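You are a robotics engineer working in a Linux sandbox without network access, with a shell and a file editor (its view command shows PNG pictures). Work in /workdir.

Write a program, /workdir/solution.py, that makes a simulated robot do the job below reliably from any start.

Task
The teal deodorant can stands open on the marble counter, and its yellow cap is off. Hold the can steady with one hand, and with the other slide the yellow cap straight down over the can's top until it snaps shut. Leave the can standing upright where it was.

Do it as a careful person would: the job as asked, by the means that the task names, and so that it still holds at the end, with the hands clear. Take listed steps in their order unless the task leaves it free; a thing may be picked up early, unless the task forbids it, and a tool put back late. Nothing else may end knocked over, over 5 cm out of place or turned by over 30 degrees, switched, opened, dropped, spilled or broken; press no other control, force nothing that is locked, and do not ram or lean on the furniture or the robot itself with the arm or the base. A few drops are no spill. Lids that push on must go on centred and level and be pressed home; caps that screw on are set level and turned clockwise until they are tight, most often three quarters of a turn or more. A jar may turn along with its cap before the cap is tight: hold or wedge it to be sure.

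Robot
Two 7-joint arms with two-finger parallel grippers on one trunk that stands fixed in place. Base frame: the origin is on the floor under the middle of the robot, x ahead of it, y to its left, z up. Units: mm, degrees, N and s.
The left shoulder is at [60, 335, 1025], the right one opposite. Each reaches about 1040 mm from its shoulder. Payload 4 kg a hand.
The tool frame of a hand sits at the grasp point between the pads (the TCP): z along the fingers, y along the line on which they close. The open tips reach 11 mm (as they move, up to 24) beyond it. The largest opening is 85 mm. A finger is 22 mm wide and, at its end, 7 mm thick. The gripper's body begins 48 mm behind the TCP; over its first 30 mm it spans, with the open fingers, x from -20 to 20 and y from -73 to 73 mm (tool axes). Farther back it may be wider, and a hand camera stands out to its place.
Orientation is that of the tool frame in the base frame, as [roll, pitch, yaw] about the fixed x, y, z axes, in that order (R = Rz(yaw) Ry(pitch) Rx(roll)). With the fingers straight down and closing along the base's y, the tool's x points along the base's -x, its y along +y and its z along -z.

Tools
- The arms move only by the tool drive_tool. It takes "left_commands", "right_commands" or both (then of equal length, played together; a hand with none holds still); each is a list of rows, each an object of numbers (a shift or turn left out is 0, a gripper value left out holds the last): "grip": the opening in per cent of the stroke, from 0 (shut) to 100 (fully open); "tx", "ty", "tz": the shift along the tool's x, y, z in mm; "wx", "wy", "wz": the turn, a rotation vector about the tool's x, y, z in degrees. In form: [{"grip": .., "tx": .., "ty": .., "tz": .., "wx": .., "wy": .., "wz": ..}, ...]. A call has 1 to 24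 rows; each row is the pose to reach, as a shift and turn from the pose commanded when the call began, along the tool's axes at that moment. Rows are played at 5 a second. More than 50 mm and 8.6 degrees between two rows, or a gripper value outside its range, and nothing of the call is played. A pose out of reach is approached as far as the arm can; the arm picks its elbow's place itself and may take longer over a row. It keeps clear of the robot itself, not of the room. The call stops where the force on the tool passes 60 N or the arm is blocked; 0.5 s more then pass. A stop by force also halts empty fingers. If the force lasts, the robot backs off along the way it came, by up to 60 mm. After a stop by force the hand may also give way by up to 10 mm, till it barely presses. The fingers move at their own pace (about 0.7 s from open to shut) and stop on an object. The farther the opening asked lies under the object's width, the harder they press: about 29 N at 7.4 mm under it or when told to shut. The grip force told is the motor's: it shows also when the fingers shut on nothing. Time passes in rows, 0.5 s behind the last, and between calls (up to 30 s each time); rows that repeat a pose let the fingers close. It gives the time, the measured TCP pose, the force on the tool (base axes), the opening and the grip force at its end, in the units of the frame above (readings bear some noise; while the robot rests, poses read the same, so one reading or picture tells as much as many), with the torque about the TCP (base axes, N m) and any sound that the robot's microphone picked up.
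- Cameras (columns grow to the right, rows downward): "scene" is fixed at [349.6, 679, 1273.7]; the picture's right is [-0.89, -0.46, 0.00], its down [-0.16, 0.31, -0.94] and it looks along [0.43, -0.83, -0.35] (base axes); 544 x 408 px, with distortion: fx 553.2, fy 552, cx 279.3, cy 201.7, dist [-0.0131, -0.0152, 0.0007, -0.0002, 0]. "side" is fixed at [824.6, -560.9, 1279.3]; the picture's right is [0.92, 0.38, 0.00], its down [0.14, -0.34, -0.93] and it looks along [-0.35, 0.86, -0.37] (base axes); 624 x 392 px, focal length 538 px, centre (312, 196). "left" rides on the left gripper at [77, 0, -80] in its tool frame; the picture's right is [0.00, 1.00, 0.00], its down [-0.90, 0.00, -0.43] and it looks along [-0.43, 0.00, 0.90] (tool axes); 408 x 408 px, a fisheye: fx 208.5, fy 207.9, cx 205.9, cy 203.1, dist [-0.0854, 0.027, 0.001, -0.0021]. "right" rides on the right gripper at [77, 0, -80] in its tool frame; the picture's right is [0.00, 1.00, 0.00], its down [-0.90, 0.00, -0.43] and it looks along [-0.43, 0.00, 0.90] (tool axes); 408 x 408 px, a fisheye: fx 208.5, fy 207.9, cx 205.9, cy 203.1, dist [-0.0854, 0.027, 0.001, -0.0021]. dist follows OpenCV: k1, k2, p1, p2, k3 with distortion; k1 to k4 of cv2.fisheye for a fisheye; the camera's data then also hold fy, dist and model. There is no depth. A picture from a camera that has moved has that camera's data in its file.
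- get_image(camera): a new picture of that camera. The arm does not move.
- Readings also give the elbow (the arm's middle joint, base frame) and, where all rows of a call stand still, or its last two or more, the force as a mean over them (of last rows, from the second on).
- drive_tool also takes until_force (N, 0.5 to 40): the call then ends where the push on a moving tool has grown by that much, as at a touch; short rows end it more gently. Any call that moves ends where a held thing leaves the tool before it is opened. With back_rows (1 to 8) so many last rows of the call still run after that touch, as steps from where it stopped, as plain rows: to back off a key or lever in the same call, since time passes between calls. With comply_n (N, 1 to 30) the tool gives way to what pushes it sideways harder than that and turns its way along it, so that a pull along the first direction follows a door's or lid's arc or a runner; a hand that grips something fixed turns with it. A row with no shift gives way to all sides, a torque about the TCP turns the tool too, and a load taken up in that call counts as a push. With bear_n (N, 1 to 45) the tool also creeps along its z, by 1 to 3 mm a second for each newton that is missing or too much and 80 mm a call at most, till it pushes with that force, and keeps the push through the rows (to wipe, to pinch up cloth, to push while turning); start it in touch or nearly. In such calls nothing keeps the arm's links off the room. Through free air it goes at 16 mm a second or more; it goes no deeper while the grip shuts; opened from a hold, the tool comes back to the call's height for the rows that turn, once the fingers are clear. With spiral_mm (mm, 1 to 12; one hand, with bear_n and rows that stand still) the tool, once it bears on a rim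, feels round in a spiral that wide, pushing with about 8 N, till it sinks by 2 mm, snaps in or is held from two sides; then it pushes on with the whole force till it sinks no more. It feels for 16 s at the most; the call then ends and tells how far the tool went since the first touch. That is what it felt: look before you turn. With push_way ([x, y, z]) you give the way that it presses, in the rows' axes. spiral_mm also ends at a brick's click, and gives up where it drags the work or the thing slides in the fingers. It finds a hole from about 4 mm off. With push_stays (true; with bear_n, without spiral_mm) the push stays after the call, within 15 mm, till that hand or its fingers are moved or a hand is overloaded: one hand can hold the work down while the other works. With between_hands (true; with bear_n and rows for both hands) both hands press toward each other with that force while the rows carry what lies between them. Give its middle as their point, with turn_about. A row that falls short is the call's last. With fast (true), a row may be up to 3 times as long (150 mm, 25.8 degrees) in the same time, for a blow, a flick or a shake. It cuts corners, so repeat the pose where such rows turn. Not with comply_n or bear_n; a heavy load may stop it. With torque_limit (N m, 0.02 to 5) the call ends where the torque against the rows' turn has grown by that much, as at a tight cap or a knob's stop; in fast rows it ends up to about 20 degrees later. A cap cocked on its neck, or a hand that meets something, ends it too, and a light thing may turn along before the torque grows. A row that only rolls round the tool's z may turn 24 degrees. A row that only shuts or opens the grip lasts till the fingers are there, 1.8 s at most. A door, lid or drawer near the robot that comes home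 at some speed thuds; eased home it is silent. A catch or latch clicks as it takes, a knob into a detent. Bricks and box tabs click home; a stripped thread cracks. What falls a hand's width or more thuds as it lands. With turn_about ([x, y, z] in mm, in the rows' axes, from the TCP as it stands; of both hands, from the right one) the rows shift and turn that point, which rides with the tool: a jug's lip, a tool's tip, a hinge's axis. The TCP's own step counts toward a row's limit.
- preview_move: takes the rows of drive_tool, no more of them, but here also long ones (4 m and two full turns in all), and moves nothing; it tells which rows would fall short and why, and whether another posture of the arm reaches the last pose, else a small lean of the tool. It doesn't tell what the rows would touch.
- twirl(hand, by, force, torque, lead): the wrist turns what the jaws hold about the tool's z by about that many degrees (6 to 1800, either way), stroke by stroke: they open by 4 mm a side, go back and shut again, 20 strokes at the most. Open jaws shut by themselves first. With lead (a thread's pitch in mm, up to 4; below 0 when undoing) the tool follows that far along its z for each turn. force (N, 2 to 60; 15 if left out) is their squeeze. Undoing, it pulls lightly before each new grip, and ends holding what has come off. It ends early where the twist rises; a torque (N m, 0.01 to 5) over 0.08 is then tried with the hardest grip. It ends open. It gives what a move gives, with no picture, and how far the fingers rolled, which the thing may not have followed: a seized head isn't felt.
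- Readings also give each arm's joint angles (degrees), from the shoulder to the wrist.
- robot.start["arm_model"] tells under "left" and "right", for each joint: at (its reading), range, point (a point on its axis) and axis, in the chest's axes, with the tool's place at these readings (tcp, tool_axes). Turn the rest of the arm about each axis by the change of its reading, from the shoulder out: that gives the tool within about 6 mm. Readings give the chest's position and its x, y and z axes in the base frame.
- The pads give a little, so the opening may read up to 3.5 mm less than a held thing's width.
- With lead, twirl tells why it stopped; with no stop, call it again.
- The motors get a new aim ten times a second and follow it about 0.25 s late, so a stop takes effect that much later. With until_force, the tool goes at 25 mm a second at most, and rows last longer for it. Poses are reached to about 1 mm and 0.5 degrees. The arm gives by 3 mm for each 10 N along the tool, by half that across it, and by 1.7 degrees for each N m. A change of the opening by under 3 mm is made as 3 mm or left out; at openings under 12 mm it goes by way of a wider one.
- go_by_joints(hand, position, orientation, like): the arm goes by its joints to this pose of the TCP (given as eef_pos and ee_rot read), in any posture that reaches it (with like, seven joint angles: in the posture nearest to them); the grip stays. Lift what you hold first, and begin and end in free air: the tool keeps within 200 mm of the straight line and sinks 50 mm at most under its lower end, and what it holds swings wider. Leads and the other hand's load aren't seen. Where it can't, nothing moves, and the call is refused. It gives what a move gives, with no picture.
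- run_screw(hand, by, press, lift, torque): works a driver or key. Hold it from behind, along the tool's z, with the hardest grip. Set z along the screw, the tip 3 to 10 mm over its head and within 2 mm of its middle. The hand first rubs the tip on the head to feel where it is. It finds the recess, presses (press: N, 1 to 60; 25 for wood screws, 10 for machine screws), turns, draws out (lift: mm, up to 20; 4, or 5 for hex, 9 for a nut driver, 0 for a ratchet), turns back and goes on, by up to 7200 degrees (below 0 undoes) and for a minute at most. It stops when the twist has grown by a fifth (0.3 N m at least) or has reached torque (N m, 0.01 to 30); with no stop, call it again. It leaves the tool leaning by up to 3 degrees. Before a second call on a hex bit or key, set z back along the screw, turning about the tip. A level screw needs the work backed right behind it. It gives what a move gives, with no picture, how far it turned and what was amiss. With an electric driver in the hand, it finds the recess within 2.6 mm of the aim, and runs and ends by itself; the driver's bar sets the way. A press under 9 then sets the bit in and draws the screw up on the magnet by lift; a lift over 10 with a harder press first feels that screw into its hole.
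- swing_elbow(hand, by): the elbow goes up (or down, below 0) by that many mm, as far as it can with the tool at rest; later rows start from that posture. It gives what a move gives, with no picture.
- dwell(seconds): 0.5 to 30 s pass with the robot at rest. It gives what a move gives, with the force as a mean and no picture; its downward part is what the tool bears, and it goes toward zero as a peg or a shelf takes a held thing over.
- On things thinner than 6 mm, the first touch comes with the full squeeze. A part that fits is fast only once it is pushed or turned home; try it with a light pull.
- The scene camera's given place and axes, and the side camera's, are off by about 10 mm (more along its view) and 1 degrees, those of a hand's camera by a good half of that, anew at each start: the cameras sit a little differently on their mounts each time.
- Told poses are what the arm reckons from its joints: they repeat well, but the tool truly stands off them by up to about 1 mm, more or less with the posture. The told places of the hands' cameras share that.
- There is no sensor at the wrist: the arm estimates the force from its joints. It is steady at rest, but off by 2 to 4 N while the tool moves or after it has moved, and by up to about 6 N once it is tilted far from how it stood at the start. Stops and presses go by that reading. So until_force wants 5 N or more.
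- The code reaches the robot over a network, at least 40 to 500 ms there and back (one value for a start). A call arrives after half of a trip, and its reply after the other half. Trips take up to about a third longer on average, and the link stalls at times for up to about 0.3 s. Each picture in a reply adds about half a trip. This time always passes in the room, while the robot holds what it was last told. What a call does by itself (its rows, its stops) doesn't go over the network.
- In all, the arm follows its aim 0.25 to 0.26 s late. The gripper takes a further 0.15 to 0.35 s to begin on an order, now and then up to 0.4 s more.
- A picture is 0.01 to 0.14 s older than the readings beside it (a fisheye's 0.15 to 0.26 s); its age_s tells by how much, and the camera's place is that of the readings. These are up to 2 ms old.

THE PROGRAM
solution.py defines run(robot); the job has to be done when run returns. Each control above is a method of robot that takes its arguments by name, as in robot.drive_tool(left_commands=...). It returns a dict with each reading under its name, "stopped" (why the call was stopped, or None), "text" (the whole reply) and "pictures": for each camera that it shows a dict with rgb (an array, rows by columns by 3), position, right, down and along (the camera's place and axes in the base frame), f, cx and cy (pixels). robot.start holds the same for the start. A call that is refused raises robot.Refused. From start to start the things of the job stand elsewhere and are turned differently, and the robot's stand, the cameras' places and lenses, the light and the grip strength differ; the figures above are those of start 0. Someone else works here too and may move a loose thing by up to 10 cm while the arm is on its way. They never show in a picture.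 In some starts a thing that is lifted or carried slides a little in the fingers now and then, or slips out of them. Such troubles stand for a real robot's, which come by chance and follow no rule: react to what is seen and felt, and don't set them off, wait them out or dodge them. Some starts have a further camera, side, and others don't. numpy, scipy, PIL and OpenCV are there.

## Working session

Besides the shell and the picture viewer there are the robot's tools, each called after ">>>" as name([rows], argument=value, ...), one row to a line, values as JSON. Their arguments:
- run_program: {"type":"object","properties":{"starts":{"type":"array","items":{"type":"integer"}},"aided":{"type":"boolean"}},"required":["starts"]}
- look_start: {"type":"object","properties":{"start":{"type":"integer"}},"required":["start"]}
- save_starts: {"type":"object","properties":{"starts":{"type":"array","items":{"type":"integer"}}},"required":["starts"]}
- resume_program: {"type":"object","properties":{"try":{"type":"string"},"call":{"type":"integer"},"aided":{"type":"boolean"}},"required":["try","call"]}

Start 0 reads:
clock: 0.0
left_eef_pos: [411.6, 205.5, 1150.0]
left_ee_rot: [180.0, 0.0, 179.9]
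left_contact_force: [0.0, 0.0, 0.0]
left_ft_torque: [0.0, 0.0, 0.0]
left_finger_gap: 85.1
left_grip_force: 0.0
left_joint angles: [2.3, 9.1, -20.9, 78.1, 3.2, 93.4, 157.3]
left_elbow: [124.9, 333.0, 1440.8]
right_eef_pos: [451.0, -85.8, 1065.6]
right_ee_rot: [180.0, 0.0, -179.9]
right_contact_force: [0.0, 0.0, 0.0]
right_ft_torque: [0.0, 0.0, 0.0]
right_finger_gap: 85.1
right_grip_force: 0.1
right_joint angles: [16.9, 22.6, -23.1, 76.4, 8.8, 82.7, 140.6]
right_elbow: [214.1, -288.9, 1414.0]
chest position: [0.0, 0.1, 1024.7]
chest axes: [[1.0, -0.0002, 0.0], [0.0002, 1.0, 0.0], [0.0, 0.0, 1.0]]
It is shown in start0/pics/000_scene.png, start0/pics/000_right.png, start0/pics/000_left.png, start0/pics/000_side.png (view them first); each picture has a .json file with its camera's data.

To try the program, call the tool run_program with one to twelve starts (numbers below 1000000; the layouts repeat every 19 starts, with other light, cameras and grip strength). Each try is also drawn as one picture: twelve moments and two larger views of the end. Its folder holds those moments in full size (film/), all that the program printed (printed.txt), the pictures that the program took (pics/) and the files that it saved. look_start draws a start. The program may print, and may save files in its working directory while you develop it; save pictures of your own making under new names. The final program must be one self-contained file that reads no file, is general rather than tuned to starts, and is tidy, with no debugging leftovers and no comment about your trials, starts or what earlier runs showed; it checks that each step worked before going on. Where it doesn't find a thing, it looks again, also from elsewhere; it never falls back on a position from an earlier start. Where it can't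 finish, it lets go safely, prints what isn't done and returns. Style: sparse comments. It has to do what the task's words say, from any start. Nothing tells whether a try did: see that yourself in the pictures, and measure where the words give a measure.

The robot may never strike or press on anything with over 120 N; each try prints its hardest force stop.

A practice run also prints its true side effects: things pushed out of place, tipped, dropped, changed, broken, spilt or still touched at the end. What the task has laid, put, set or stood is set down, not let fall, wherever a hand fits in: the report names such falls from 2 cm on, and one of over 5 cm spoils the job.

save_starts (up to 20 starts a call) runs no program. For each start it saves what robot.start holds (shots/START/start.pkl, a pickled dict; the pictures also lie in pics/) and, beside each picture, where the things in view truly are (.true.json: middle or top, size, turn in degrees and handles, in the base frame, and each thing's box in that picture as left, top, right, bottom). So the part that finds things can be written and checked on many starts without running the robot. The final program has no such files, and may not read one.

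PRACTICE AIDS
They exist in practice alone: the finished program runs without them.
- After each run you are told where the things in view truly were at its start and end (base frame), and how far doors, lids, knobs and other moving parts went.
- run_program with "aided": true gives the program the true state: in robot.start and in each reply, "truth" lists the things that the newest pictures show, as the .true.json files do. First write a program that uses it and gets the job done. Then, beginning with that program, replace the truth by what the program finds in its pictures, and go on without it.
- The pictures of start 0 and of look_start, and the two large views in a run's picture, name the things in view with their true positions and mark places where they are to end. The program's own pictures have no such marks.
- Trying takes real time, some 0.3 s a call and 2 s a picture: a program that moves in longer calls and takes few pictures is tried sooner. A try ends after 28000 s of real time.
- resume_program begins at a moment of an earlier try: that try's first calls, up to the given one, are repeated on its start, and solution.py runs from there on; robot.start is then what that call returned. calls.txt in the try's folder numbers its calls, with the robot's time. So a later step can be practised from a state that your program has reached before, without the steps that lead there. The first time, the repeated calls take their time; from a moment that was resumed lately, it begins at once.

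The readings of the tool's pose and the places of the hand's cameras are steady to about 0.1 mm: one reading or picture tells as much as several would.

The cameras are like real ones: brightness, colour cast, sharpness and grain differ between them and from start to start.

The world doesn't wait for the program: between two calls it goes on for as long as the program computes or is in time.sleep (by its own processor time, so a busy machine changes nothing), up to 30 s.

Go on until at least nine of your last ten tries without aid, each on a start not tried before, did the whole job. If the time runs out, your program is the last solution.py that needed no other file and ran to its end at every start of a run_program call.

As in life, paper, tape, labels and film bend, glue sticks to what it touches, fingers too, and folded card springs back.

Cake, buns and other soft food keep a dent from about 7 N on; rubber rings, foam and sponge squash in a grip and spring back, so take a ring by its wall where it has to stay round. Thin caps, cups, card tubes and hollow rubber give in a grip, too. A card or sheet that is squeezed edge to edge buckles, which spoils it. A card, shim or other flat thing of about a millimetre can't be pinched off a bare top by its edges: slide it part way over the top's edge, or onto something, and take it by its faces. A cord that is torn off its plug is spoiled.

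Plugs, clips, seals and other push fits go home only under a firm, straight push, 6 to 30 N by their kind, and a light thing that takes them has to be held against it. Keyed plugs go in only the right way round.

```bash
cd /workdir; ls -laR . | head -50; for f in start0/pics/*.json; do echo $f; cat $f; echo; done; nproc; python3 -c "import cv2, scipy, numpy; print(cv2.__version__, scipy.__version__, numpy.__version__)"
```

```text
.:
total 16
drwxr-xr-x  4 agent agent 4096 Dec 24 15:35 .
drwxr-xr-x 22 root  root  4096 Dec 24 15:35 ..
drwxr-xr-x  2 agent agent 4096 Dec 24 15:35 pics
drwxr-xr-x  3 agent agent 4096 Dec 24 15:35 start0

./pics:
total 8
drwxr-xr-x 2 agent agent 4096 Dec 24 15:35 .
drwxr-xr-x 4 agent agent 4096 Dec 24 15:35 ..

./start0:
total 12
drwxr-xr-x 3 agent agent 4096 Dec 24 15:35 .
drwxr-xr-x 4 agent agent 4096 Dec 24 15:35 ..
drwxr-xr-x 2 agent agent 4096 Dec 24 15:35 pics

./start0/pics:
total 1072
drwxr-xr-x 2 agent agent   4096 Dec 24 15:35 .
drwxr-xr-x 3 agent agent   4096 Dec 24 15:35 ..
-rw-r--r-- 1 agent agent    268 Jan  1  1970 000_left.json
-rw-r--r-- 1 agent agent 246865 Jan  1  1970 000_left.png
-rw-r--r-- 1 agent agent    269 Jan  1  1970 000_right.json
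-rw-r--r-- 1 agent agent 185347 Jan  1  1970 000_right.png
-rw-r--r-- 1 agent agent    277 Jan  1  1970 000_scene.json
-rw-r--r-- 1 agent agent 308168 Jan  1  1970 000_scene.png
-rw-r--r-- 1 agent agent    195 Jan  1  1970 000_side.json
-rw-r--r-- 1 agent agent 323033 Jan  1  1970 000_side.png
start0/pics/000_left.json
{"position": [334.2, 204.6, 1230.7], "right": [-0.0005, 1.0, -0.0014], "down": [0.9019, 0.001, 0.4321], "along": [0.4321, -0.001, -0.9019], "f": 208.5, "cx": 205.9, "cy": 203.1, "fy": 207.9, "dist": [-0.0854, 0.027, 0.001, -0.0021], "model": "fisheye", "age_s": 0.205}
start0/pics/000_right.json
{"position": [374.6, -86.2, 1145.6], "right": [-0.0029, 1.0, -0.0013], "down": [0.9018, 0.0032, 0.4321], "along": [0.4321, 0.0001, -0.9018], "f": 208.5, "cx": 205.9, "cy": 203.1, "fy": 207.9, "dist": [-0.0854, 0.027, 0.001, -0.0021], "model": "fisheye", "age_s": 0.174}
start0/pics/000_scene.json
{"position": [349.6, 679.0, 1273.7], "right": [-0.8867, -0.4624, 0.0], "down": [-0.1624, 0.3115, -0.9363], "along": [0.4329, -0.8302, -0.3513], "f": 553.2, "cx": 279.3, "cy": 201.7, "fy": 552.0, "dist": [-0.0131, -0.0152, 0.0007, -0.0002, 0], "model": "radial", "age_s": 0.026}
start0/pics/000_side.json
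{"position": [824.6, -560.9, 1279.3], "right": [0.9241, 0.382, 0.0], "down": [0.1416, -0.3425, -0.9288], "along": [-0.3548, 0.8583, -0.3706], "f": 538.5, "cx": 312.0, "cy": 196.0, "age_s": 0.028}
2
4.12.0 1.16.1 2.3.5
```

View /workdir/start0/pics/000_scene.png

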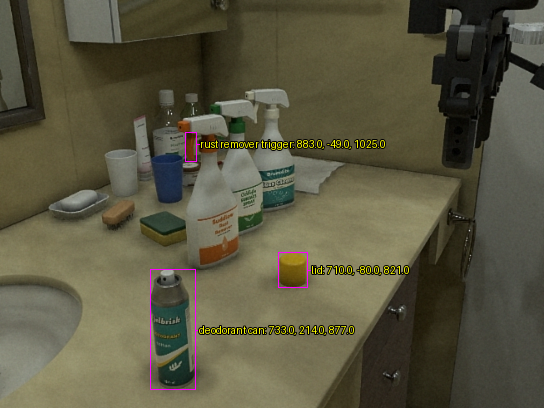

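View /workdir/start0/pics/000_right.png

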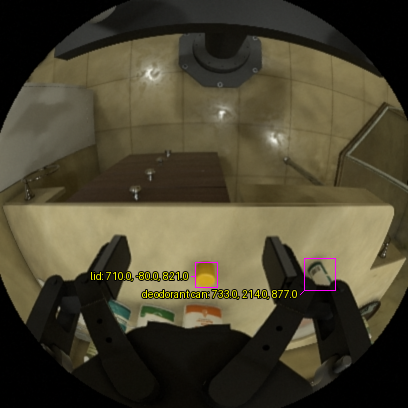

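View /workdir/start0/pics/000_left.png

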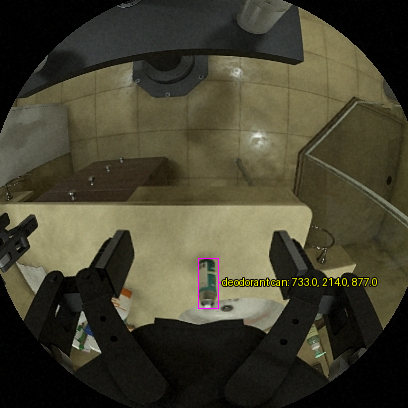

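View /workdir/start0/pics/000_side.png

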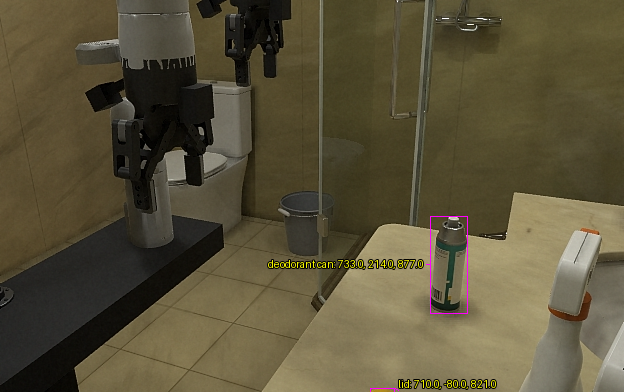

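>>> save_starts(starts=[0,1,2,3,4,5,6,7,8,9,10,11,12,13,14,15,16,17,18])

```text
shots/0: start.pkl, pics/000_scene.true.json, pics/000_right.true.json, pics/000_left.true.json, pics/000_side.true.json
shots/1: start.pkl, pics/000_scene.true.json, pics/000_right.true.json, pics/000_left.true.json, pics/000_side.true.json
shots/2: start.pkl, pics/000_scene.true.json, pics/000_right.true.json, pics/000_left.true.json, pics/000_side.true.json
shots/3: start.pkl, pics/000_scene.true.json, pics/000_right.true.json, pics/000_left.true.json, pics/000_side.true.json
shots/4: start.pkl, pics/000_scene.true.json, pics/000_right.true.json, pics/000_left.true.json, pics/000_side.true.json
shots/5: start.pkl, pics/000_scene.true.json, pics/000_right.true.json, pics/000_left.true.json, pics/000_side.true.json
shots/6: start.pkl, pics/000_scene.true.json, pics/000_right.true.json, pics/000_left.true.json, pics/000_side.true.json
shots/7: start.pkl, pics/000_scene.true.json, pics/000_right.true.json, pics/000_left.true.json, pics/000_side.true.json
shots/8: start.pkl, pics/000_scene.true.json, pics/000_right.true.json, pics/000_left.true.json, pics/000_side.true.json
shots/9: start.pkl, pics/000_scene.true.json, pics/000_right.true.json, pics/000_left.true.json, pics/000_side.true.json
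shots/10: start.pkl, pics/000_scene.true.json, pics/000_right.true.json, pics/000_left.true.json, pics/000_side.true.json
shots/11: start.pkl, pics/000_scene.true.json, pics/000_right.true.json, pics/000_left.true.json, pics/000_side.true.json
shots/12: start.pkl, pics/000_scene.true.json, pics/000_right.true.json, pics/000_left.true.json, pics/000_side.true.json
shots/13: start.pkl, pics/000_scene.true.json, pics/000_right.true.json, pics/000_left.true.json, pics/000_side.true.json
shots/14: start.pkl, pics/000_scene.true.json, pics/000_right.true.json, pics/000_left.true.json, pics/000_side.true.json
shots/15: start.pkl, pics/000_scene.true.json, pics/000_right.true.json, pics/000_left.true.json, pics/000_side.true.json
shots/16: start.pkl, pics/000_scene.true.json, pics/000_right.true.json, pics/000_left.true.json, pics/000_side.true.json
shots/17: start.pkl, pics/000_scene.true.json, pics/000_right.true.json, pics/000_left.true.json, pics/000_side.true.json
shots/18: start.pkl, pics/000_scene.true.json, pics/000_right.true.json, pics/000_left.true.json, pics/000_side.true.json
```

```bash
cd /workdir; ls shots/0 shots/0/pics; cat shots/0/pics/*.true.json; python3 -c "
import pickle, numpy as np
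s=pickle.load(open('shots/0/start.pkl','rb'))
for k,v in s.items():
    if k=='pictures':
        for c,p in v.items(): print(c,{a:(b.shape if a=='rgb' else b) for a,b in p.items()})
    else: print(k,':',v)
"
```

```text
shots/0:
pics
start.pkl

shots/0/pics:
000_left.json
000_left.png
000_left.true.json
000_right.json
000_right.png
000_right.true.json
000_scene.json
000_scene.png
000_scene.true.json
000_side.json
000_side.png
000_side.true.json
{"time_s": 0.0, "things": [{"name": "deodorant can", "centre": [733.0, 214.0, 877.0], "size": [48.0, 48.0, 154.0], "yaw": -165.0, "tilt": 0, "foot_top_z": [800.0, 954.0], "box": [198, 258, 218, 308]}, {"name": "lid", "centre": [710.0, -80.0, 821.0], "size": [48.0, 48.0, 43.0], "yaw": -90.0, "tilt": 0, "foot_top_z": [800.0, 843.0]}, {"name": "rust remover trigger", "centre": [883.0, -49.0, 1025.0], "handles": [[884.0, -43.0, 1020.0]], "moves": "turns", "axis": [-0.98, 0.21, 0.0], "pivot": [882.0, -53.0, 1048.0], "now": -0.0, "shut_open": [0.0, 20.0]}]}{"time_s": 0.0, "things": [{"name": "deodorant can", "centre": [733.0, 214.0, 877.0], "size": [48.0, 48.0, 154.0], "yaw": -165.0, "tilt": 0, "foot_top_z": [800.0, 954.0], "box": [304, 258, 335, 290]}, {"name": "lid", "centre": [710.0, -80.0, 821.0], "size": [48.0, 48.0, 43.0], "yaw": -90.0, "tilt": 0, "foot_top_z": [800.0, 843.0], "box": [195, 262, 217, 287]}, {"name": "rust remover trigger", "centre": [883.0, -49.0, 1025.0], "handles": [[884.0, -43.0, 1020.0]], "moves": "turns", "axis": [-0.98, 0.21, 0.0], "pivot": [882.0, -53.0, 1048.0], "now": -0.0, "shut_open": [0.0, 20.0]}]}{"time_s": 0.0, "things": [{"name": "deodorant can", "centre": [733.0, 214.0, 877.0], "size": [48.0, 48.0, 154.0], "yaw": -165.0, "tilt": 0, "foot_top_z": [800.0, 954.0], "box": [150, 269, 195, 389]}, {"name":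 "lid", "centre": [710.0, -80.0, 821.0], "size": [48.0, 48.0, 43.0], "yaw": -90.0, "tilt": 0, "foot_top_z": [800.0, 843.0], "box": [278, 252, 307, 287]}, {"name": "rust remover trigger", "centre": [883.0, -49.0, 1025.0], "handles": [[884.0, -43.0, 1020.0]], "moves": "turns", "axis": [-0.98, 0.21, 0.0], "pivot": [882.0, -53.0, 1048.0], "now": -0.0, "shut_open": [0.0, 20.0], "box": [185, 132, 196, 161]}]}{"time_s": 0.0, "things": [{"name": "deodorant can", "centre": [733.0, 214.0, 877.0], "size": [48.0, 48.0, 154.0], "yaw": -165.0, "tilt": 0, "foot_top_z": [800.0, 954.0], "box": [430, 216, 467, 313]}, {"name": "lid", "centre": [710.0, -80.0, 821.0], "size": [48.0, 48.0, 43.0], "yaw": -90.0, "tilt": 0, "foot_top_z": [800.0, 843.0], "box": [370, 388, 394, 392]}, {"name": "rust remover trigger", "centre": [883.0, -49.0, 1025.0], "handles": [[884.0, -43.0, 1020.0]], "moves": "turns", "axis": [-0.98, 0.21, 0.0], "pivot": [882.0, -53.0, 1048.0], "now": -0.0, "shut_open": [0.0, 20.0]}]}stopped : None
text : clock: 0.0
left_eef_pos: [411.6, 205.5, 1150.0]
left_ee_rot: [180.0, 0.0, 179.9]
left_contact_force: [0.0, 0.0, 0.0]
left_ft_torque: [0.0, 0.0, 0.0]
left_finger_gap: 85.1
left_grip_force: 0.0
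left_joint angles: [2.3, 9.1, -20.9, 78.1, 3.2, 93.4, 157.3]
left_elbow: [124.9, 333.0, 1440.8]
right_eef_pos: [451.0, -85.8, 1065.6]
right_ee_rot: [180.0, 0.0, -179.9]
right_contact_force: [0.0, 0.0, 0.0]
right_ft_torque: [0.0, 0.0, 0.0]
right_finger_gap: 85.1
right_grip_force: 0.1
right_joint angles: [16.9, 22.6, -23.1, 76.4, 8.8, 82.7, 140.6]
right_elbow: [214.1, -288.9, 1414.0]
chest position: [0.0, 0.1, 1024.7]
chest axes: [[1.0, -0.0002, 0.0], [0.0002, 1.0, 0.0], [0.0, 0.0, 1.0]]
clock : 0.0
left_eef_pos : [411.6, 205.5, 1150.0]
left_ee_rot : [180.0, 0.0, 179.9]
left_contact_force : [0.0, 0.0, 0.0]
left_ft_torque : [0.0, 0.0, 0.0]
left_finger_gap : 85.1
left_grip_force : 0.0
left_joint angles : [2.3, 9.1, -20.9, 78.1, 3.2, 93.4, 157.3]
left_elbow : [124.9, 333.0, 1440.8]
right_eef_pos : [451.0, -85.8, 1065.6]
right_ee_rot : [180.0, 0.0, -179.9]
right_contact_force : [0.0, 0.0, 0.0]
right_ft_torque : [0.0, 0.0, 0.0]
right_finger_gap : 85.1
right_grip_force : 0.1
right_joint angles : [16.9, 22.6, -23.1, 76.4, 8.8, 82.7, 140.6]
right_elbow : [214.1, -288.9, 1414.0]
chest position : [0.0, 0.1, 1024.7]
chest axes : [[1.0, -0.0002, 0.0], [0.0002, 1.0, 0.0], [0.0, 0.0, 1.0]]
scene {'position': array([ 349.6,  679. , 1273.7]), 'right': array([-0.8867, -0.4624,  0.    ]), 'down': array([-0.1624,  0.3115, -0.9363]), 'along': array([ 0.4329, -0.8302, -0.3513]), 'f': 553.2, 'cx': 279.3, 'cy': 201.7, 'fy': 552.0, 'dist': array([-0.0131, -0.0152,  0.0007, -0.0002,  0.    ]), 'model': 'radial', 'age_s': 0.026, 'rgb': (408, 544, 3)}
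right {'position': array([ 374.6,  -86.2, 1145.6]), 'right': array([-0.0029,  1.    , -0.0013]), 'down': array([0.9018, 0.0032, 0.4321]), 'along': array([ 4.321e-01,  1.000e-04, -9.018e-01]), 'f': 208.5, 'cx': 205.9, 'cy': 203.1, 'fy': 207.9, 'dist': array([-0.0854,  0.027 ,  0.001 , -0.0021]), 'model': 'fisheye', 'age_s': 0.174, 'rgb': (408, 408, 3)}
left {'position': array([ 334.2,  204.6, 1230.7]), 'right': array([-5.0e-04,  1.0e+00, -1.4e-03]), 'down': array([0.9019, 0.001 , 0.4321]), 'along': array([ 0.4321, -0.001 , -0.9019]), 'f': 208.5, 'cx': 205.9, 'cy': 203.1, 'fy': 207.9, 'dist': array([-0.0854,  0.027 ,  0.001 , -0.0021]), 'model': 'fisheye', 'age_s': 0.205, 'rgb': (408, 408, 3)}
side {'position': array([ 824.6, -560.9, 1279.3]), 'right': array([0.9241, 0.382 , 0.    ]), 'down': array([ 0.1416, -0.3425, -0.9288]), 'along': array([-0.3548,  0.8583, -0.3706]), 'f': 538.5, 'cx': 312.0, 'cy': 196.0, 'age_s': 0.028, 'rgb': (392, 624, 3)}
arm_model : {'left': {'at': [2.3, 9.14, -20.91, 78.05, 3.24, 93.39, 157.27], 'range': [[-175.0, 175.0], [-126.0, 126.0], [-175.0, 175.0], [2.0, 145.0], [-175.0, 175.0], [-117.0, 117.0], [-175.0, 175.0]], 'point': [[60.0, 330.0, -128.4], [60.2, 335.4, 0.0], [93.9, 340.4, 207.7], [124.8, 333.2, 415.8], [314.1, 246.8, 428.5], [411.6, 205.7, 434.7], [411.5, 205.5, 267.3]], 'axis': [[0.0, 0.0, -1.0], [0.0402, 0.9992, 0.0], [0.1587, -0.0064, 0.9873], [0.3896, 0.9193, -0.0567], [0.9204, -0.3864, 0.0592], [0.3871, 0.922, -0.0003], [0.0, -0.0003, -1.0]], 'slides': [False, False, False, False, False, False, False], 'tcp': [411.5, 205.4, 125.2], 'tool_axes': [[-1.0, 0.0008, 0.0], [0.0008, 1.0, -0.0003], [0.0, -0.0003, -1.0]]}, 'right': {'at': [16.92, 22.63, -23.05, 76.43, 8.77, 82.66, 140.61], 'range': [[-175.0, 175.0], [-126.0, 126.0], [-175.0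, 175.0], [2.0, 145.0], [-175.0, 175.0], [-117.0, 117.0], [-175.0, 175.0]], 'point': [[60.0, -330.0, -128.4], [61.6, -335.1, 0.0], [140.9, -317.7, 194.2], [214.4, -289.2, 389.3], [370.1, -152.8, 363.7], [451.0, -85.8, 350.2], [451.0, -85.8, 182.7]], 'axis': [[0.0, 0.0, 1.0], [-0.291, 0.9567, 0.0], [-0.3682, -0.112, -0.923], [-0.6135, 0.7752, 0.1507], [-0.7655, -0.6307, 0.1276], [-0.6359, 0.7717, -0.0005], [-0.0005, 0.0003, 1.0]], 'slides': [False, False, False, False, False, False, False], 'tcp': [451.1, -85.8, 40.7], 'tool_axes': [[-1.0, -0.0018, -0.0005], [-0.0018, 1.0, -0.0003], [0.0005, -0.0003, -1.0]]}}
```

```bash
cd /workdir; python3 -c "
import pickle, json, glob
for i in range(19):
    s=pickle.load(open(f'shots/{i}/start.pkl','rb'))
    print(i, s['left_eef_pos'], s['left_ee_rot'], s['right_eef_pos'], s['right_ee_rot'], s['chest position'], s['pictures']['scene']['position'], s['pictures']['scene']['along'], {c:p['rgb'].shape for c,p in s['pictures'].items()})
    for f in sorted(glob.glob(f'shots/{i}/pics/*.true.json')):
        print('   ',f.split('_')[-1], open(f).read().replace('\n',' ')[:900])
" | cut -c1-700 | head -120
```

```text
0 [411.6, 205.5, 1150.0] [180.0, 0.0, 179.9] [451.0, -85.8, 1065.6] [180.0, 0.0, -179.9] [0.0, 0.1, 1024.7] [ 349.6  679.  1273.7] [ 0.4329 -0.8302 -0.3513] {'scene': (408, 544, 3), 'right': (408, 408, 3), 'left': (408, 408, 3), 'side': (392, 624, 3)}
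    left.true.json {"time_s": 0.0, "things": [{"name": "deodorant can", "centre": [733.0, 214.0, 877.0], "size": [48.0, 48.0, 154.0], "yaw": -165.0, "tilt": 0, "foot_top_z": [800.0, 954.0], "box": [198, 258, 218, 308]}, {"name": "lid", "centre": [710.0, -80.0, 821.0], "size": [48.0, 48.0, 43.0], "yaw": -90.0, "tilt": 0, "foot_top_z": [800.0, 843.0]}, {"name": "rust remover trigger", "centre": [883.0, -49.0, 1025.0], "handles": [[884.0, -43.0, 1020.0]], "moves": "turns", "axis": [-0.98, 0.21, 0.0], "pivot": [882.0, -53.0, 1048.0], "now": -0.0, "shut_open": [0.0, 20.0]}]}
    right.true.json {"time_s": 0.0, "things": [{"name": "deodorant can", "centre": [733.0, 214.0, 877.0], "size": [48.0, 48.0, 154.0], "yaw": -165.0, "tilt": 0, "foot_top_z": [800.0, 954.0], "box": [304, 258, 335, 290]}, {"name": "lid", "centre": [710.0, -80.0, 821.0], "size": [48.0, 48.0, 43.0], "yaw": -90.0, "tilt": 0, "foot_top_z": [800.0, 843.0], "box": [195, 262, 217, 287]}, {"name": "rust remover trigger", "centre": [883.0, -49.0, 1025.0], "handles": [[884.0, -43.0, 1020.0]], "moves": "turns", "axis": [-0.98, 0.21, 0.0], "pivot": [882.0, -53.0, 1048.0], "now": -0.0, "shut_open": [0.0, 20.0]}]}
    scene.true.json {"time_s": 0.0, "things": [{"name": "deodorant can", "centre": [733.0, 214.0, 877.0], "size": [48.0, 48.0, 154.0], "yaw": -165.0, "tilt": 0, "foot_top_z": [800.0, 954.0], "box": [150, 269, 195, 389]}, {"name": "lid", "centre": [710.0, -80.0, 821.0], "size": [48.0, 48.0, 43.0], "yaw": -90.0, "tilt": 0, "foot_top_z": [800.0, 843.0], "box": [278, 252, 307, 287]}, {"name": "rust remover trigger", "centre": [883.0, -49.0, 1025.0], "handles": [[884.0, -43.0, 1020.0]], "moves": "turns", "axis": [-0.98, 0.21, 0.0], "pivot": [882.0, -53.0, 1048.0], "now": -0.0, "shut_open": [0.0, 20.0], "box": [185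, 132, 196, 161]}]}
    side.true.json {"time_s": 0.0, "things": [{"name": "deodorant can", "centre": [733.0, 214.0, 877.0], "size": [48.0, 48.0, 154.0], "yaw": -165.0, "tilt": 0, "foot_top_z": [800.0, 954.0], "box": [430, 216, 467, 313]}, {"name": "lid", "centre": [710.0, -80.0, 821.0], "size": [48.0, 48.0, 43.0], "yaw": -90.0, "tilt": 0, "foot_top_z": [800.0, 843.0], "box": [370, 388, 394, 392]}, {"name": "rust remover trigger", "centre": [883.0, -49.0, 1025.0], "handles": [[884.0, -43.0, 1020.0]], "moves": "turns", "axis": [-0.98, 0.21, 0.0], "pivot": [882.0, -53.0, 1048.0], "now": -0.0, "shut_open": [0.0, 20.0]}]}
1 [357.1, 118.0, 1148.7] [-180.0, 0.0, 180.0] [380.0, -258.6, 1169.2] [-180.0, 0.0, -180.0] [-0.1, 0.1, 1024.9] [ 621.7  611.5 1298.4] [-0.1363 -0.9341 -0.3298] {'scene': (408, 544, 3), 'right': (408, 408, 3), 'left': (408, 408, 3), 'side': (392, 624, 3)}
    left.true.json {"time_s": 0.0, "things": [{"name": "deodorant can", "centre": [671.0, -112.0, 877.0], "size": [48.0, 48.0, 154.0], "yaw": 54.0, "tilt": 0, "foot_top_z": [800.0, 954.0]}]}
    right.true.json {"time_s": 0.0, "things": [{"name": "deodorant can", "centre": [671.0, -112.0, 877.0], "size": [48.0, 48.0, 154.0], "yaw": 54.0, "tilt": 0, "foot_top_z": [800.0, 954.0], "box": [247, 242, 278, 293]}]}
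    scene.true.json {"time_s": 0.0, "things": [{"name": "deodorant can", "centre": [671.0, -112.0, 877.0], "size": [48.0, 48.0, 154.0], "yaw": 54.0, "tilt": 0, "foot_top_z": [800.0, 954.0], "box": [159, 262, 195, 366]}]}
    side.true.json {"time_s": 0.0, "things": [{"name": "deodorant can", "centre": [671.0, -112.0, 877.0], "size": [48.0, 48.0, 154.0], "yaw": 54.0, "tilt": 0, "foot_top_z": [800.0, 954.0], "box": [360, 272, 402, 387]}]}
2 [345.0, 150.6, 1184.8] [-180.0, -0.1, -179.9] [344.7, -150.3, 1167.0] [180.0, 0.0, 180.0] [-0.1, -0.2, 1024.8] [ 782.9  688.2 1290.1] [-0.298  -0.883  -0.3626] {'scene': (408, 544, 3), 'right': (408, 408, 3), 'left': (408, 408, 3), 'side': (392, 624, 3)}
    left.true.json {"time_s": 0.0, "things": [{"name": "deodorant can", "centre": [802.0, 63.0, 877.0], "size": [48.0, 48.0, 154.0], "yaw": -123.0, "tilt": 0, "foot_top_z": [800.0, 954.0], "box": [165, 283, 187, 325]}]}
    right.true.json {"time_s": 0.0, "things": [{"name": "deodorant can", "centre": [802.0, 63.0, 877.0], "size": [48.0, 48.0, 154.0], "yaw": -123.0, "tilt": 0, "foot_top_z": [800.0, 954.0], "box": [255, 285, 285, 331]}]}
    scene.true.json {"time_s": 0.0, "things": [{"name": "deodorant can", "centre": [802.0, 63.0, 877.0], "size": [48.0, 48.0, 154.0], "yaw": -123.0, "tilt": 0, "foot_top_z": [800.0, 954.0], "box": [78, 287, 128, 408]}]}
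    side.true.json {"time_s": 0.0, "things": [{"name": "deodorant can", "centre": [802.0, 63.0, 877.0], "size": [48.0, 48.0, 154.0], "yaw": -123.0, "tilt": 0, "foot_top_z": [800.0, 954.0], "box": [430, 273, 477, 380]}]}
3 [419.9, 187.5, 1130.1] [180.0, 0.0, -180.0] [366.7, -83.7, 1155.1] [-180.0, 0.0, -180.0] [0.1, 0.1, 1024.7] [ 840.8 -597.  1280.1] [-0.357   0.8565 -0.3728] {'scene': (408, 544, 3), 'right': (408, 408, 3), 'left': (408, 408, 3), 'side': (392, 624, 3)}
    left.true.json {"time_s": 0.0, "things": [{"name": "deodorant can", "centre": [799.0, 169.0, 877.0], "size": [48.0, 48.0, 154.0], "yaw": -11.0, "tilt": 0, "foot_top_z": [800.0, 954.0], "box": [185, 278, 206, 329]}]}
    right.true.json {"time_s": 0.0, "things": [{"name": "deodorant can", "centre": [799.0, 169.0, 877.0], "size": [48.0, 48.0, 154.0], "yaw": -11.0, "tilt": 0, "foot_top_z": [800.0, 954.0], "box": [271, 278, 304, 325]}]}
    scene.true.json {"time_s": 0.0, "things": [{"name": "deodorant can", "centre": [799.0, 169.0, 877.0], "size": [48.0, 48.0, 154.0], "yaw": -11.0, "tilt": 0, "foot_top_z": [800.0, 954.0], "box": [422, 213, 465, 315]}]}
    side.true.json {"time_s": 0.0, "things": [{"name": "deodorant can", "centre": [799.0, 169.0, 877.0], "size": [48.0, 48.0, 154.0], "yaw": -11.0, "tilt": 0, "foot_top_z": [800.0, 954.0], "box": [115, 255, 152, 362]}]}
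4 [423.6, 179.1, 1096.1] [180.0, 0.0, -180.0] [355.1, -124.2, 1184.0] [180.0, 0.0, -180.0] [0.1, -0.0, 1024.7] [ -498.7 -1187.1  2194. ] [ 0.5813  0.5928 -0.5574] {'scene': (408, 544, 3), 'right': (408, 408, 3), 'left': (408, 408, 3), 'side': (392, 624, 3)}
    left.true.json {"time_s": 0.0, "things": [{"name": "deodorant can", "centre": [707.0, 40.0, 877.0], "size": [48.0, 48.0, 154.0], "yaw": -67.0, "tilt": 0, "foot_top_z": [800.0, 954.0], "box": [125, 257, 163, 316]}]}
    right.true.json {"time_s": 0.0, "things": [{"name": "deodorant can", "centre": [707.0, 40.0, 877.0], "size": [48.0, 48.0, 154.0], "yaw": -67.0, "tilt": 0, "foot_top_z": [800.0, 954.0], "box": [249, 257, 281, 307]}]}
    scene.true.json {"time_s": 0.0, "things": [{"name": "deodorant can", "centre": [707.0, 40.0, 877.0], "size": [48.0, 48.0, 154.0], "yaw": -67.0, "tilt": 0, "foot_top_z": [800.0, 954.0], "box": [276, 225, 288, 261]}]}
    side.true.json {"time_s": 0.0, "things": [{"name": "deodorant can", "centre": [707.0, 40.0, 877.0], "size": [48.0, 48.0, 154.0], "yaw": -67.0, "tilt": 0, "foot_top_z": [800.0, 954.0], "box": [247, 269, 285, 387]}]}
5 [429.2, 165.6, 1132.1] [179.9, 0.0, -180.0] [414.9, -198.1, 1142.6] [-180.0, 0.1, 180.0] [0.3, 0.1, 1024.7] [ 195.6  529.4 1253.4] [ 0.482  -0.8256 -0.2934] {'scene': (408, 544, 3), 'right': (408, 408, 3), 'left': (408, 408, 3), 'side': (392, 624, 3)}
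    left.true.json {"time_s": 0.0, "things": [{"name": "deodorant can", "centre": [668.0, 32.0, 877.0], "size": [48.0, 48.0, 154.0], "yaw": 4.0, "tilt": 0, "foot_top_z": [800.0, 954.0], "box": [129, 233, 163, 287]}]}
    right.true.json {"time_s": 0.0, "things": [{"name": "deodorant can", "centre": [668.0, 32.0, 877.0], "size": [48.0, 48.0, 154.0], "yaw": 4.0, "tilt": 0, "foot_top_z": [800.0, 954.0], "box": [285, 239, 304, 255]}]}
    scene.true.json {"time_s": 0.0, "things": [{"name": "deodorant can", "centre": [668.0, 32.0, 877.0], "size": [48.0, 48.0, 154.0], "yaw": 4.0, "tilt": 0, "foot_top_z": [800.0, 954.0], "box": [142, 267, 182, 381]}]}
    side.true.json {"time_s": 0.0, "things": [{"name": "deodorant can", "centre": [668.0, 32.0, 877.0], "size": [48.0, 48.0, 154.0], "yaw": 4.0, "tilt": 0, "foot_top_z": [800.0, 954.0], "box": [236, 275, 277, 392]}]}
6 [431.9, 158.0, 1115.0] [-180.0, 0.0, -180.0] [336.5, -168.3, 1177.8] [180.0, 0.0, -180.0] [0.0, -0.1, 1024.8] [ 331.2 -592.  1454.1] [ 0.4392  0.7489 -0.4962] {'scene': (408, 544, 3), 'right': (408, 408, 3), 'left': (408, 408, 3), 'side': (392, 624, 3)}
    left.true.json {"time_s": 0.0, "things": [{"name": "deodorant can", "centre": [794.0, 57.0, 877.0], "size": [48.0, 48.0, 154.0], "yaw": 140.0, "tilt": 0, "foot_top_z": [800.0, 954.0], "box": [151, 275, 180, 328]}]}
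    right.true.json {"time_s": 0.0, "things": [{"name": "deodorant can", "centre": [794.0, 57.0, 877.0], "size": [48.0, 48.0, 154.0], "yaw": 140.0, "tilt": 0, "foot_top_z": [800.0, 954.0], "box": [261, 278, 293, 324]}]}
    scene.true.json {"time_s": 0.0, "things": [{"name": "deodorant can", "centre": [794.0, 57.0, 877.0], "size": [48.0, 48.0, 154.0], "yaw": 140.0, "tilt": 0, "foot_top_z": [800.0, 954.0], "box": [300, 223, 328, 305]}]}
    side.true.json {"time_s": 0.0, "things": [{"name": "deodorant can", "centre": [794.0, 57.0, 877.0], "size": [48.0, 48.0, 154.0], "yaw": 140.0, "tilt": 0, "foot_top_z": [800.0, 954.0], "box": [317, 206, 332, 250]}]}
7 [343.6, 153.3, 1171.7] [180.0, 0.0, -180.0] [406.5, -215.3, 1129.1] [180.0, 0.0, 179.9] [-0.0, 0.1, 1024.8] [1056.7 -514.  1304.2] [-0.6837  0.6259 -0.3752] {'scene': (408, 544, 3), 'right': (408, 408, 3), 'left': (408, 408, 3), 'side': (392, 624, 3)}
    left.true.json {"time_s": 0.0, "things": [{"name": "deodorant can", "centre": [733.0, 41.0, 877.0], "size": [48.0, 48.0, 154.0], "yaw": -141.0, "tilt": 0, "foot_top_z": [800.0, 954.0], "box": [156, 270, 182, 316]}]}
    right.true.json {"time_s": 0.0, "things": [{"name": "deodorant can", "centre": [733.0, 41.0, 877.0], "size": [48.0, 48.0, 154.0], "yaw": -141.0, "tilt": 0, "foot_top_z": [800.0, 954.0]}]}
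    scene.true.json {"time_s": 0.0, "things": [{"name": "deodorant can", "centre": [733.0, 41.0, 877.0], "size": [48.0, 48.0, 154.0], "yaw": -141.0, "tilt": 0, "foot_top_z": [800.0, 954.0], "box": [408, 257, 449, 327]}]}
    side.true.json {"time_s": 0.0, "things": [{"name": "deodorant can", "centre": [733.0, 41.0, 877.0], "size": [48.0, 48.0, 154.0], "yaw": -141.0, "tilt": 0, "foot_top_z": [800.0, 954.0], "box": [187, 283, 234, 392]}]}
8 [433.7, 153.5, 1090.7] [179.9, 0.1, -179.9] [427.5, -168.9, 1146.1] [-180.0, 0.1, 180.0] [-0.0, -0.0, 1024.8] [ 380.4 -559.2 1395.4] [ 0.4363  0.7618 -0.4788] {'scene': (408, 544, 3), 'right': (408, 408, 3), 'left': (408, 408, 3), 'side': (392, 624, 3)}
    left.true.json {"time_s": 0.0, "things": [{"name": "deodorant can", "centre": [688.0, 46.0, 877.0], "size": [48.0, 48.0, 154.0], "yaw": 50.0, "tilt": 0, "foot_top_z": [800.0, 954.0], "box": [134, 254, 173, 317]}]}
    right.true.json {"time_s": 0.0, "things": [{"name": "deodorant can", "centre": [688.0, 46.0, 877.0], "size": [48.0, 48.0, 154.0], "yaw": 50.0, "tilt": 0, "foot_top_z": [800.0, 954.0]}]}
    scene.true.json {"time_s": 0.0, "things": [{"name": "deodorant can", "centre": [688.0, 46.0, 877.0], "size": [48.0, 48.0, 154.0], "yaw": 50.0, "tilt": 0, "foot_top_z": [800.0, 954.0], "box": [244, 243, 278, 338]}]}
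    side.true.json {"time_s": 0.0, "things": [{"name": "deodorant can", "centre": [688.0, 46.0, 877.0], "size": [48.0, 48.0, 154.0], "yaw": 50.0, "tilt": 0, "foot_top_z": [800.0, 954.0], "box": [264, 220, 278, 258]}]}
9 [424.0, 340.2, 1128.5] [-179.9, 0.1, -180.0] [448.7, -100.6, 1104.6] [180.0, 0.0, 180.0] [-0.1, -0.1, 1024.7] [ 887.  -506.6 1280.4] [-0.4365  0.8169 -0.377 ] {'scene': (408, 544, 3), 'right': (408, 408, 3), 'left': (408, 408, 3), 'side': (392, 624, 3)}
    left.true.json {"time_s": 0.0, "things": [{"name": "deodorant can", "centre": [749.0, 245.0, 877.0], "size": [48.0, 48.0, 154.0], "yaw": -3.0, "tilt": 0, "foot_top_z": [800.0, 954.0], "box": [152, 267, 182, 322]}, {"name": "lid", "centre": [760.0, -30.0, 821.0], "size": [48.0, 48.0, 43.0], "yaw": -90.0, "tilt": 0, "foot_top_z": [800.0, 843.0], "box": [75, 260, 97, 284]}]}
    right.true.json {"time_s": 0.0, "things": [{"name": "deodorant can", "centre": [749.0, 245.0, 877.0], "size": [48.0, 48.0, 154.0], "yaw": -3.0, "tilt": 0, "foot_top_z": [800.0, 954.0], "box": [312, 251, 342, 284]}, {"name": "lid", "centre": [760.0, -30.0, 821.0], "size": [48.0, 48.0, 43.0], "yaw": -90.0, "tilt": 0, "foot_top_z": [800.0, 843.0], "box": [224, 263, 244, 286]}]}
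    scene.true.json {"time_s": 0.0, "things": [{"name": "deodorant can", "centre": [749.0, 245.0, 877.0], "size": [48.0, 48.0, 154.0], "yaw": -3.0, "tilt": 0, "foot_top_z": [800.0, 954.0], "box": [425, 229, 466, 332]}, {"name": "lid", "centre": [760.0, -30.0, 821.0], "size": [48.0, 48.0, 43.0], "yaw": -90.0, "tilt": 0, "foot_top_z": [800.0, 843.0], "box": [379, 409, 407, 414]}]}
    side.true.json {"time_s": 0.0, "things": [{"name": "deodorant can", "centre": [749.0, 245.0, 877.0], "size": [48.0, 48.0, 154.0], "yaw": -3.0, "tilt": 0, "foot_top_z": [800.0, 954.0], "box": [245, 282, 289, 392]}, {"name": "lid", "centre": [760.0, -30.0, 821.0], "size": [48.0, 48.0, 43.0], "yaw": -90.0, "tilt": 0, "foot_top_z": [800.0, 843.0], "box": [121, 282, 157, 323]}]}
10 [338.9, 163.6, 1194.9] [179.9, 0.0, 179.9] [347.5, -145.1, 1165.4] [180.0, 0.1, -180.0] [0.0, -0.0, 1024.7] [ 504.7  688.6 1431.5] [ 0.1129 -0.8604 -0.497 ] {'scene': (408, 544, 3), 'right': (408, 408, 3), 'left': (408, 408, 3), 'side': (392, 624, 3)}
    left.true.json {"time_s": 0.0, "things": [{"name": "deodorant can", "centre": [873.0, 79.0, 877.0], "size": [48.0, 48.0, 154.0], "yaw": 129.0, "tilt": 0, "foot_top_z": [800.0, 954.0], "box": [172, 294, 191, 333]}]}
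    right.true.json {"time_s": 0.0, "things": [{"name": "deodorant can", "centre": [873.0, 79.0, 877.0], "size": [48.0, 48.0, 154.0], "yaw": 129.0, "tilt": 0, "foot_top_z": [800.0, 954.0], "box": [256, 295, 287, 339]}]}
    scene.true.json {"time_s": 0.0, "things": [{"name": "deodorant can", "centre": [873.0, 79.0, 877.0], "size": [48.0, 48.0, 154.0], "yaw": 129.0, "tilt": 0, "foot_top_z": [800.0, 954.0], "box": [90, 263, 132, 349]}]}
    side.true.json {"time_s": 0.0, "things": [{"name": "deodorant can", "centre": [873.0, 79.0, 877.0], "size": [48.0, 48.0, 154.0], "yaw": 129.0, "tilt": 0, "foot_top_z": [800.0, 954.0], "box": [408, 209, 430, 266]}]}
11 [440.7, 131.2, 1086.4] [-179.9, 0.0, 180.0] [410.6, -207.1, 1100.7] [-180.0, 0.0, 180.0] [0.1, -0.1, 1024.8] [ 808.2 -628.5 1238.2] [-0.4324  0.8423 -0.3219] {'scene': (408, 544, 3), 'right': (408, 408, 3), 'left': (408, 408, 3), 'side': (392, 624, 3)}
    left.true.json {"time_s": 0.0, "things": [{"name": "deodorant can", "centre": [602.0, 23.0, 877.0], "size": [48.0, 48.0, 154.0], "yaw": 106.0, "tilt": 0, "foot_top_z": [800.0, 954.0], "box": [127, 221, 168, 289]}, {"name": "lid", "centre": [710.0, -130.0, 821.0], "size": [48.0, 48.0, 43.0], "yaw": -90.0, "tilt": 0, "foot_top_z": [800.0, 843.0], "box": [91, 254, 105, 274]}]}
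    right.true.json {"time_s": 0.0, "things": [{"name": "deodorant can", "centre": [602.0, 23.0, 877.0], "size": [48.0, 48.0, 154.0], "yaw": 106.0, "tilt": 0, "foot_top_z": [800.0, 954.0], "box": [289, 226, 338, 288]}, {"name": "lid", "centre": [710.0, -130.0, 821.0], "size": [48.0, 48.0, 43.0], "yaw": -90.0, "tilt": 0, "foot_top_z": [800.0, 843.0], "box": [229, 265, 250, 289]}]}
    scene.true.json {"time_s": 0.0, "things": [{"name": "deodorant can", "centre": [602.0, 23.0, 877.0], "size": [48.0, 48.0, 154.0], "yaw": 106.0, "tilt": 0, "foot_top_z": [800.0, 954.0], "box": [342, 248, 381, 361]}, {"name": "lid", "centre": [710.0, -130.0, 821.0], "size": [48.0, 48.0, 43.0], "yaw": -90.0, "tilt": 0, "foot_top_z": [800.0, 843.0], "box": [387, 405, 426, 414]}]}
    side.true.json {"time_s": 0.0, "things": [{"name": "deodorant can", "centre": [602.0, 23.0, 877.0], "size": [48.0, 48.0, 154.0], "yaw": 106.0, "tilt": 0, "foot_top_z": [800.0, 954.0], "box": [256, 273, 296, 392]}, {"name": "lid", "centre": [710.0, -130.0, 821.0], "size": [48.0, 48.0, 43.0], "yaw": -90.0, "tilt": 0, "foot_top_z": [800.0, 843.0], "box": [157, 305, 192, 348]}]}
12 [428.5, 166.9, 1147.0] [180.0, 0.0, -180.0] [422.1, -180.5, 1129.4] [180.0, 0.0, -179.8] [-0.1, -0.2, 1024.8] [ 853.1  642.3 1306.5] [-0.3371 -0.8761 -0.3448] {'scene': (408, 544, 3), 'right': (408, 408, 3), 'left': (408, 408, 3), 'side': (392, 624, 3)}
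    left.true.json {"time_s": 0.0, "things": [{"name": "deodorant can", "centre": [833.0, -86.0, 877.0], "size": [48.0, 48.0, 154.0], "yaw": -40.0, "tilt": 0, "foot_top_z": [800.0, 954.0], "box": [107, 271, 141, 320]}]}
    right.true.json {"time_s": 0.0, "things": [{"name": "deodorant can", "centre": [833.0, -86.0, 877.0], "size": [48.0, 48.0, 154.0], "yaw": -40.0, "tilt": 0, "foot_top_z": [800.0, 954.0], "box": [227, 287, 255, 337]}]}
    scene.true.json {"time_s": 0.0, "things": [{"name": "deodorant can", "centre": [833.0, -86.0, 877.0], "size": [48.0, 48.0, 154.0], "yaw": -40.0, "tilt": 0, "foot_top_z": [800.0, 954.0], "box": [99, 263, 141, 365]}]}
    side.true.json {"time_s": 0.0, "things": [{"name": "deodorant can", "centre": [833.0, -86.0, 877.0], "size": [48.0, 48.0, 154.0], "yaw": -40.0, "tilt": 0, "foot_top_z": [800.0, 954.0], "box": [445, 251, 481, 356]}]}
13 [377.4, 262.7, 1174.3] [180.0, 0.0, -180.0] [370.5, -70.5, 1148.8] [179.9, -0.1, 179.9] [-0.2, -0.0, 1024.9] [ 759.9 -444.3 1408.3] [-0.3819  0.7369 -0.5577] {'scene': (408, 544, 3), 'right': (408, 408, 3), 'left': (408, 408, 3), 'side': (392, 624, 3)}
    left.true.json {"time_s": 0.0, "things": [{"name": "deodorant can", "centre": [595.0, 301.0, 877.0], "size": [48.0, 48.0, 154.0], "yaw": 78.0, "tilt": 0, "foot_top_z": [800.0, 954.0], "box": [210, 221, 235, 273]}]}
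    right.true.json {"time_s": 0.0, "things": [{"name": "deodorant can", "centre": [595.0, 301.0, 877.0], "size": [48.0, 48.0, 154.0], "yaw": 78.0, "tilt": 0, "foot_top_z": [800.0, 954.0], "box": [321, 223, 363, 274]}]}
    scene.true.json {"time_s": 0.0, "things": [{"name": "deodorant can", "centre": [595.0, 301.0, 877.0], "size": [48.0, 48.0, 154.0], "yaw": 78.0, "tilt": 0, "foot_top_z": [800.0, 954.0], "box": [375, 172, 408, 249]}]}
    side.true.json {"time_s": 0.0, "things": [{"name": "deodorant can", "centre": [595.0, 301.0, 877.0], "size": [48.0, 48.0, 154.0], "yaw": 78.0, "tilt": 0, "foot_top_z": [800.0, 954.0], "box": [202, 246, 232, 336]}]}
14 [356.6, 121.0, 1189.9] [180.0, 0.0, -180.0] [438.3, -139.0, 1097.7] [-179.9, 0.0, -180.0] [0.1, 0.1, 1024.8] [ 212.3 -455.3 1513.8] [ 0.6181  0.5554 -0.5563] {'scene': (408, 544, 3), 'right': (408, 408, 3), 'left': (408, 408, 3), 'side': (392, 624, 3)}
    left.true.json {"time_s": 0.0, "things": [{"name": "deodorant can", "centre": [873.0, 70.0, 877.0], "size": [48.0, 48.0, 154.0], "yaw": 54.0, "tilt": 0, "foot_top_z": [800.0, 954.0], "box": [182, 294, 200, 334]}]}
    right.true.json {"time_s": 0.0, "things": [{"name": "deodorant can", "centre": [873.0, 70.0, 877.0], "size": [48.0, 48.0, 154.0], "yaw": 54.0, "tilt": 0, "foot_top_z": [800.0, 954.0], "box": [257, 292, 293, 343]}]}
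    scene.true.json {"time_s": 0.0, "things": [{"name": "deodorant can", "centre": [873.0, 70.0, 877.0], "size": [48.0, 48.0, 154.0], "yaw": 54.0, "tilt": 0, "foot_top_z": [800.0, 954.0], "box": [289, 200, 315, 273]}]}
    side.true.json {"time_s": 0.0, "things": [{"name": "deodorant can", "centre": [873.0, 70.0, 877.0], "size": [48.0, 48.0, 154.0], "yaw": 54.0, "tilt": 0, "foot_top_z": [800.0, 954.0], "box": [356, 211, 372, 253]}]}
15 [420.5, 185.9, 1142.7] [-179.9, 0.0, -180.0] [363.0, -97.1, 1163.8] [180.0, -0.1, 180.0] [0.0, 0.2, 1024.7] [ 878.  -545.6 1405.1] [-0.3754  0.7604 -0.53  ] {'scene': (408, 544, 3), 'right': (408, 408, 3), 'left': (408, 408, 3), 'side': (392, 624, 3)}
    left.true.json {"time_s": 0.0, "things": [{"name": "deodorant can", "centre": [824.0, 162.0, 877.0], "size": [48.0, 48.0, 154.0], "yaw": 97.0, "tilt": 0, "foot_top_z": [800.0, 954.0], "box": [188, 281, 207, 328]}]}
    right.true.json {"time_s": 0.0, "things": [{"name": "deodorant can", "centre": [824.0, 162.0, 877.0], "size": [48.0, 48.0, 154.0], "yaw": 97.0, "tilt": 0, "foot_top_z": [800.0, 954.0], "box": [268, 282, 293, 319]}]}
    scene.true.json {"time_s": 0.0, "things": [{"name": "deodorant can", "centre": [824.0, 162.0, 877.0], "size": [48.0, 48.0, 154.0], "yaw": 97.0, "tilt": 0, "foot_top_z": [800.0, 954.0], "box": [419, 215, 462, 306]}]}
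    side.true.json {"time_s": 0.0, "things": [{"name": "deodorant can", "centre": [824.0, 162.0, 877.0], "size": [48.0, 48.0, 154.0], "yaw": 97.0, "tilt": 0, "foot_top_z": [800.0, 954.0], "box": [216, 229, 242, 294]}]}
16 [383.9, 253.2, 1130.2] [-180.0, 0.0, 180.0] [360.0, -108.7, 1144.3] [180.0, 0.0, -180.0] [0.0, -0.1, 1025.0] [ 798.6 -540.3 1458.4] [-0.2787  0.7695 -0.5747] {'scene': (408, 544, 3), 'right': (408, 408, 3), 'left': (408, 408, 3), 'side': (392, 624, 3)}
    left.true.json {"time_s": 0.0, "things": [{"name": "deodorant can", "centre": [843.0, 264.0, 877.0], "size": [48.0, 48.0, 154.0], "yaw": 107.0, "tilt": 0, "foot_top_z": [800.0, 954.0], "box": [201, 296, 219, 340]}]}
    right.true.json {"time_s": 0.0, "things": [{"name": "deodorant can", "centre": [843.0, 264.0, 877.0], "size": [48.0, 48.0, 154.0], "yaw": 107.0, "tilt": 0, "foot_top_z": [800.0, 954.0]}]}
    scene.true.json {"time_s": 0.0, "things": [{"name": "deodorant can", "centre": [843.0, 264.0, 877.0], "size": [48.0, 48.0, 154.0], "yaw": 107.0, "tilt": 0, "foot_top_z": [800.0, 954.0], "box": [436, 195, 476, 274]}]}
    side.true.json {"time_s": 0.0, "things": [{"name": "deodorant can", "centre": [843.0, 264.0, 877.0], "size": [48.0, 48.0, 154.0], "yaw": 107.0, "tilt": 0, "foot_top_z": [800.0, 954.0], "box": [336, 190, 356, 245]}]}
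17 [401.5, 223.6, 1097.4] [180.0, 0.0, 180.0] [366.1, -88.1, 1154.8] [179.9, 0.1, 179.9] [0.0, -0.0, 1024.8] [ 174.6  651.4 1164.5] [ 0.5763 -0.8018 -0.1579] {'scene': (408, 544, 3), 'right': (408, 408, 3), 'left': (408, 408, 3), 'side': (392, 624, 3)}
    left.true.json {"time_s": 0.0, "things": [{"name": "deodorant can", "centre": [854.0, 205.0, 877.0], "size": [48.0, 48.0, 154.0], "yaw": -124.0, "tilt": 0, "foot_top_z": [800.0, 954.0], "box": [190, 302, 208, 342]}]}
    right.true.json {"time_s": 0.0, "things": [{"name": "deodorant can", "centre": [854.0, 205.0, 877.0], "size": [48.0, 48.0, 154.0], "yaw": -124.0, "tilt": 0, "foot_top_z": [800.0, 954.0], "box": [275, 290, 308, 336]}]}
    scene.true.json {"time_s": 0.0, "things": [{"name": "deodorant can", "centre": [854.0, 205.0, 877.0], "size": [48.0, 48.0, 154.0], "yaw": -124.0, "tilt": 0, "foot_top_z": [800.0, 954.0], "box": [59, 263, 96, 372]}]}
    side.true.json {"time_s": 0.0, "things": [{"name": "deodorant can", "centre": [854.0, 205.0, 877.0], "size": [48.0, 48.0, 154.0], "yaw": -124.0, "tilt": 0, "foot_top_z": [800.0, 954.0], "box": [154, 280, 205, 392]}]}
18 [396.3, 233.7, 1115.0] [180.0, 0.1, 180.0] [440.8, -130.7, 1065.3] [-179.9, 0.1, -180.0] [-0.0, -0.0, 1024.8] [ 360.3 -538.4 1434.9] [ 0.4472  0.746  -0.4934] {'scene': (408, 544, 3), 'right': (408, 408, 3), 'left': (408, 408, 3), 'side': (392, 624, 3)}
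    left.true.json {"time_s": 0.0, "things": [{"name": "deodorant can", "centre": [832.0, 167.0, 877.0], "size": [48.0, 48.0, 154.0], "yaw": 82.0, "tilt": 0, "foot_top_z": [800.0, 954.0], "box": [173, 293, 195, 327]}, {"name": "lid", "centre": [760.0, -130.0, 821.0], "size": [48.0, 48.0, 43.0], "yaw": -90.0, "tilt": 0, "foot_top_z": [800.0, 843.0], "box": [83, 267, 104, 288]}]}
    right.true.json {"time_s": 0.0, "things": [{"name": "deodorant can", "centre": [832.0, 167.0, 877.0], "size": [48.0, 48.0, 154.0], "yaw": 82.0, "tilt": 0, "foot_top_z": [800.0, 954.0]}, {"name": "lid", "centre": [760.0, -130.0, 821.0], "size": [48.0, 48.0, 43.0], "yaw": -90.0, "tilt": 0, "foot_top_z": [800.0, 843.0], "box": [198, 284, 219, 308]}]}
    scene.true.json {"time_s": 0.0, "things": [{"name": "deodorant can", "centre": [832.0, 167.0, 877.0], "size": [48.0, 48.0, 154.0], "yaw": 82.0, "tilt": 0, "foot_top_z": [800.0, 954.0], "box": [291, 204, 318, 284]}, {"name": "lid", "centre": [760.0, -130.0, 821.0], "size": [48.0, 48.0, 43.0], "yaw": -90.0, "tilt": 0, "foot_top_z": [800.0, 843.0], "box": [357, 369, 392, 414]}]}
    side.true.json {"time_s": 0.0, "things": [{"name": "deodorant can", "centre": [832.0, 167.0, 877.0], "size": [48.0, 48.0, 154.0], "yaw": 82.0, "tilt": 0, "foot_top_z": [800.0, 954.0], "box": [131, 256, 170, 365]}, {"name": "lid", "centre": [760.0, -130.0, 821.0], "size": [48.0, 48.0, 43.0], "yaw": -90.0, "tilt": 0, "foot_top_z": [800.0, 843.0], "box": [292, 276, 317, 306]}]}
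```

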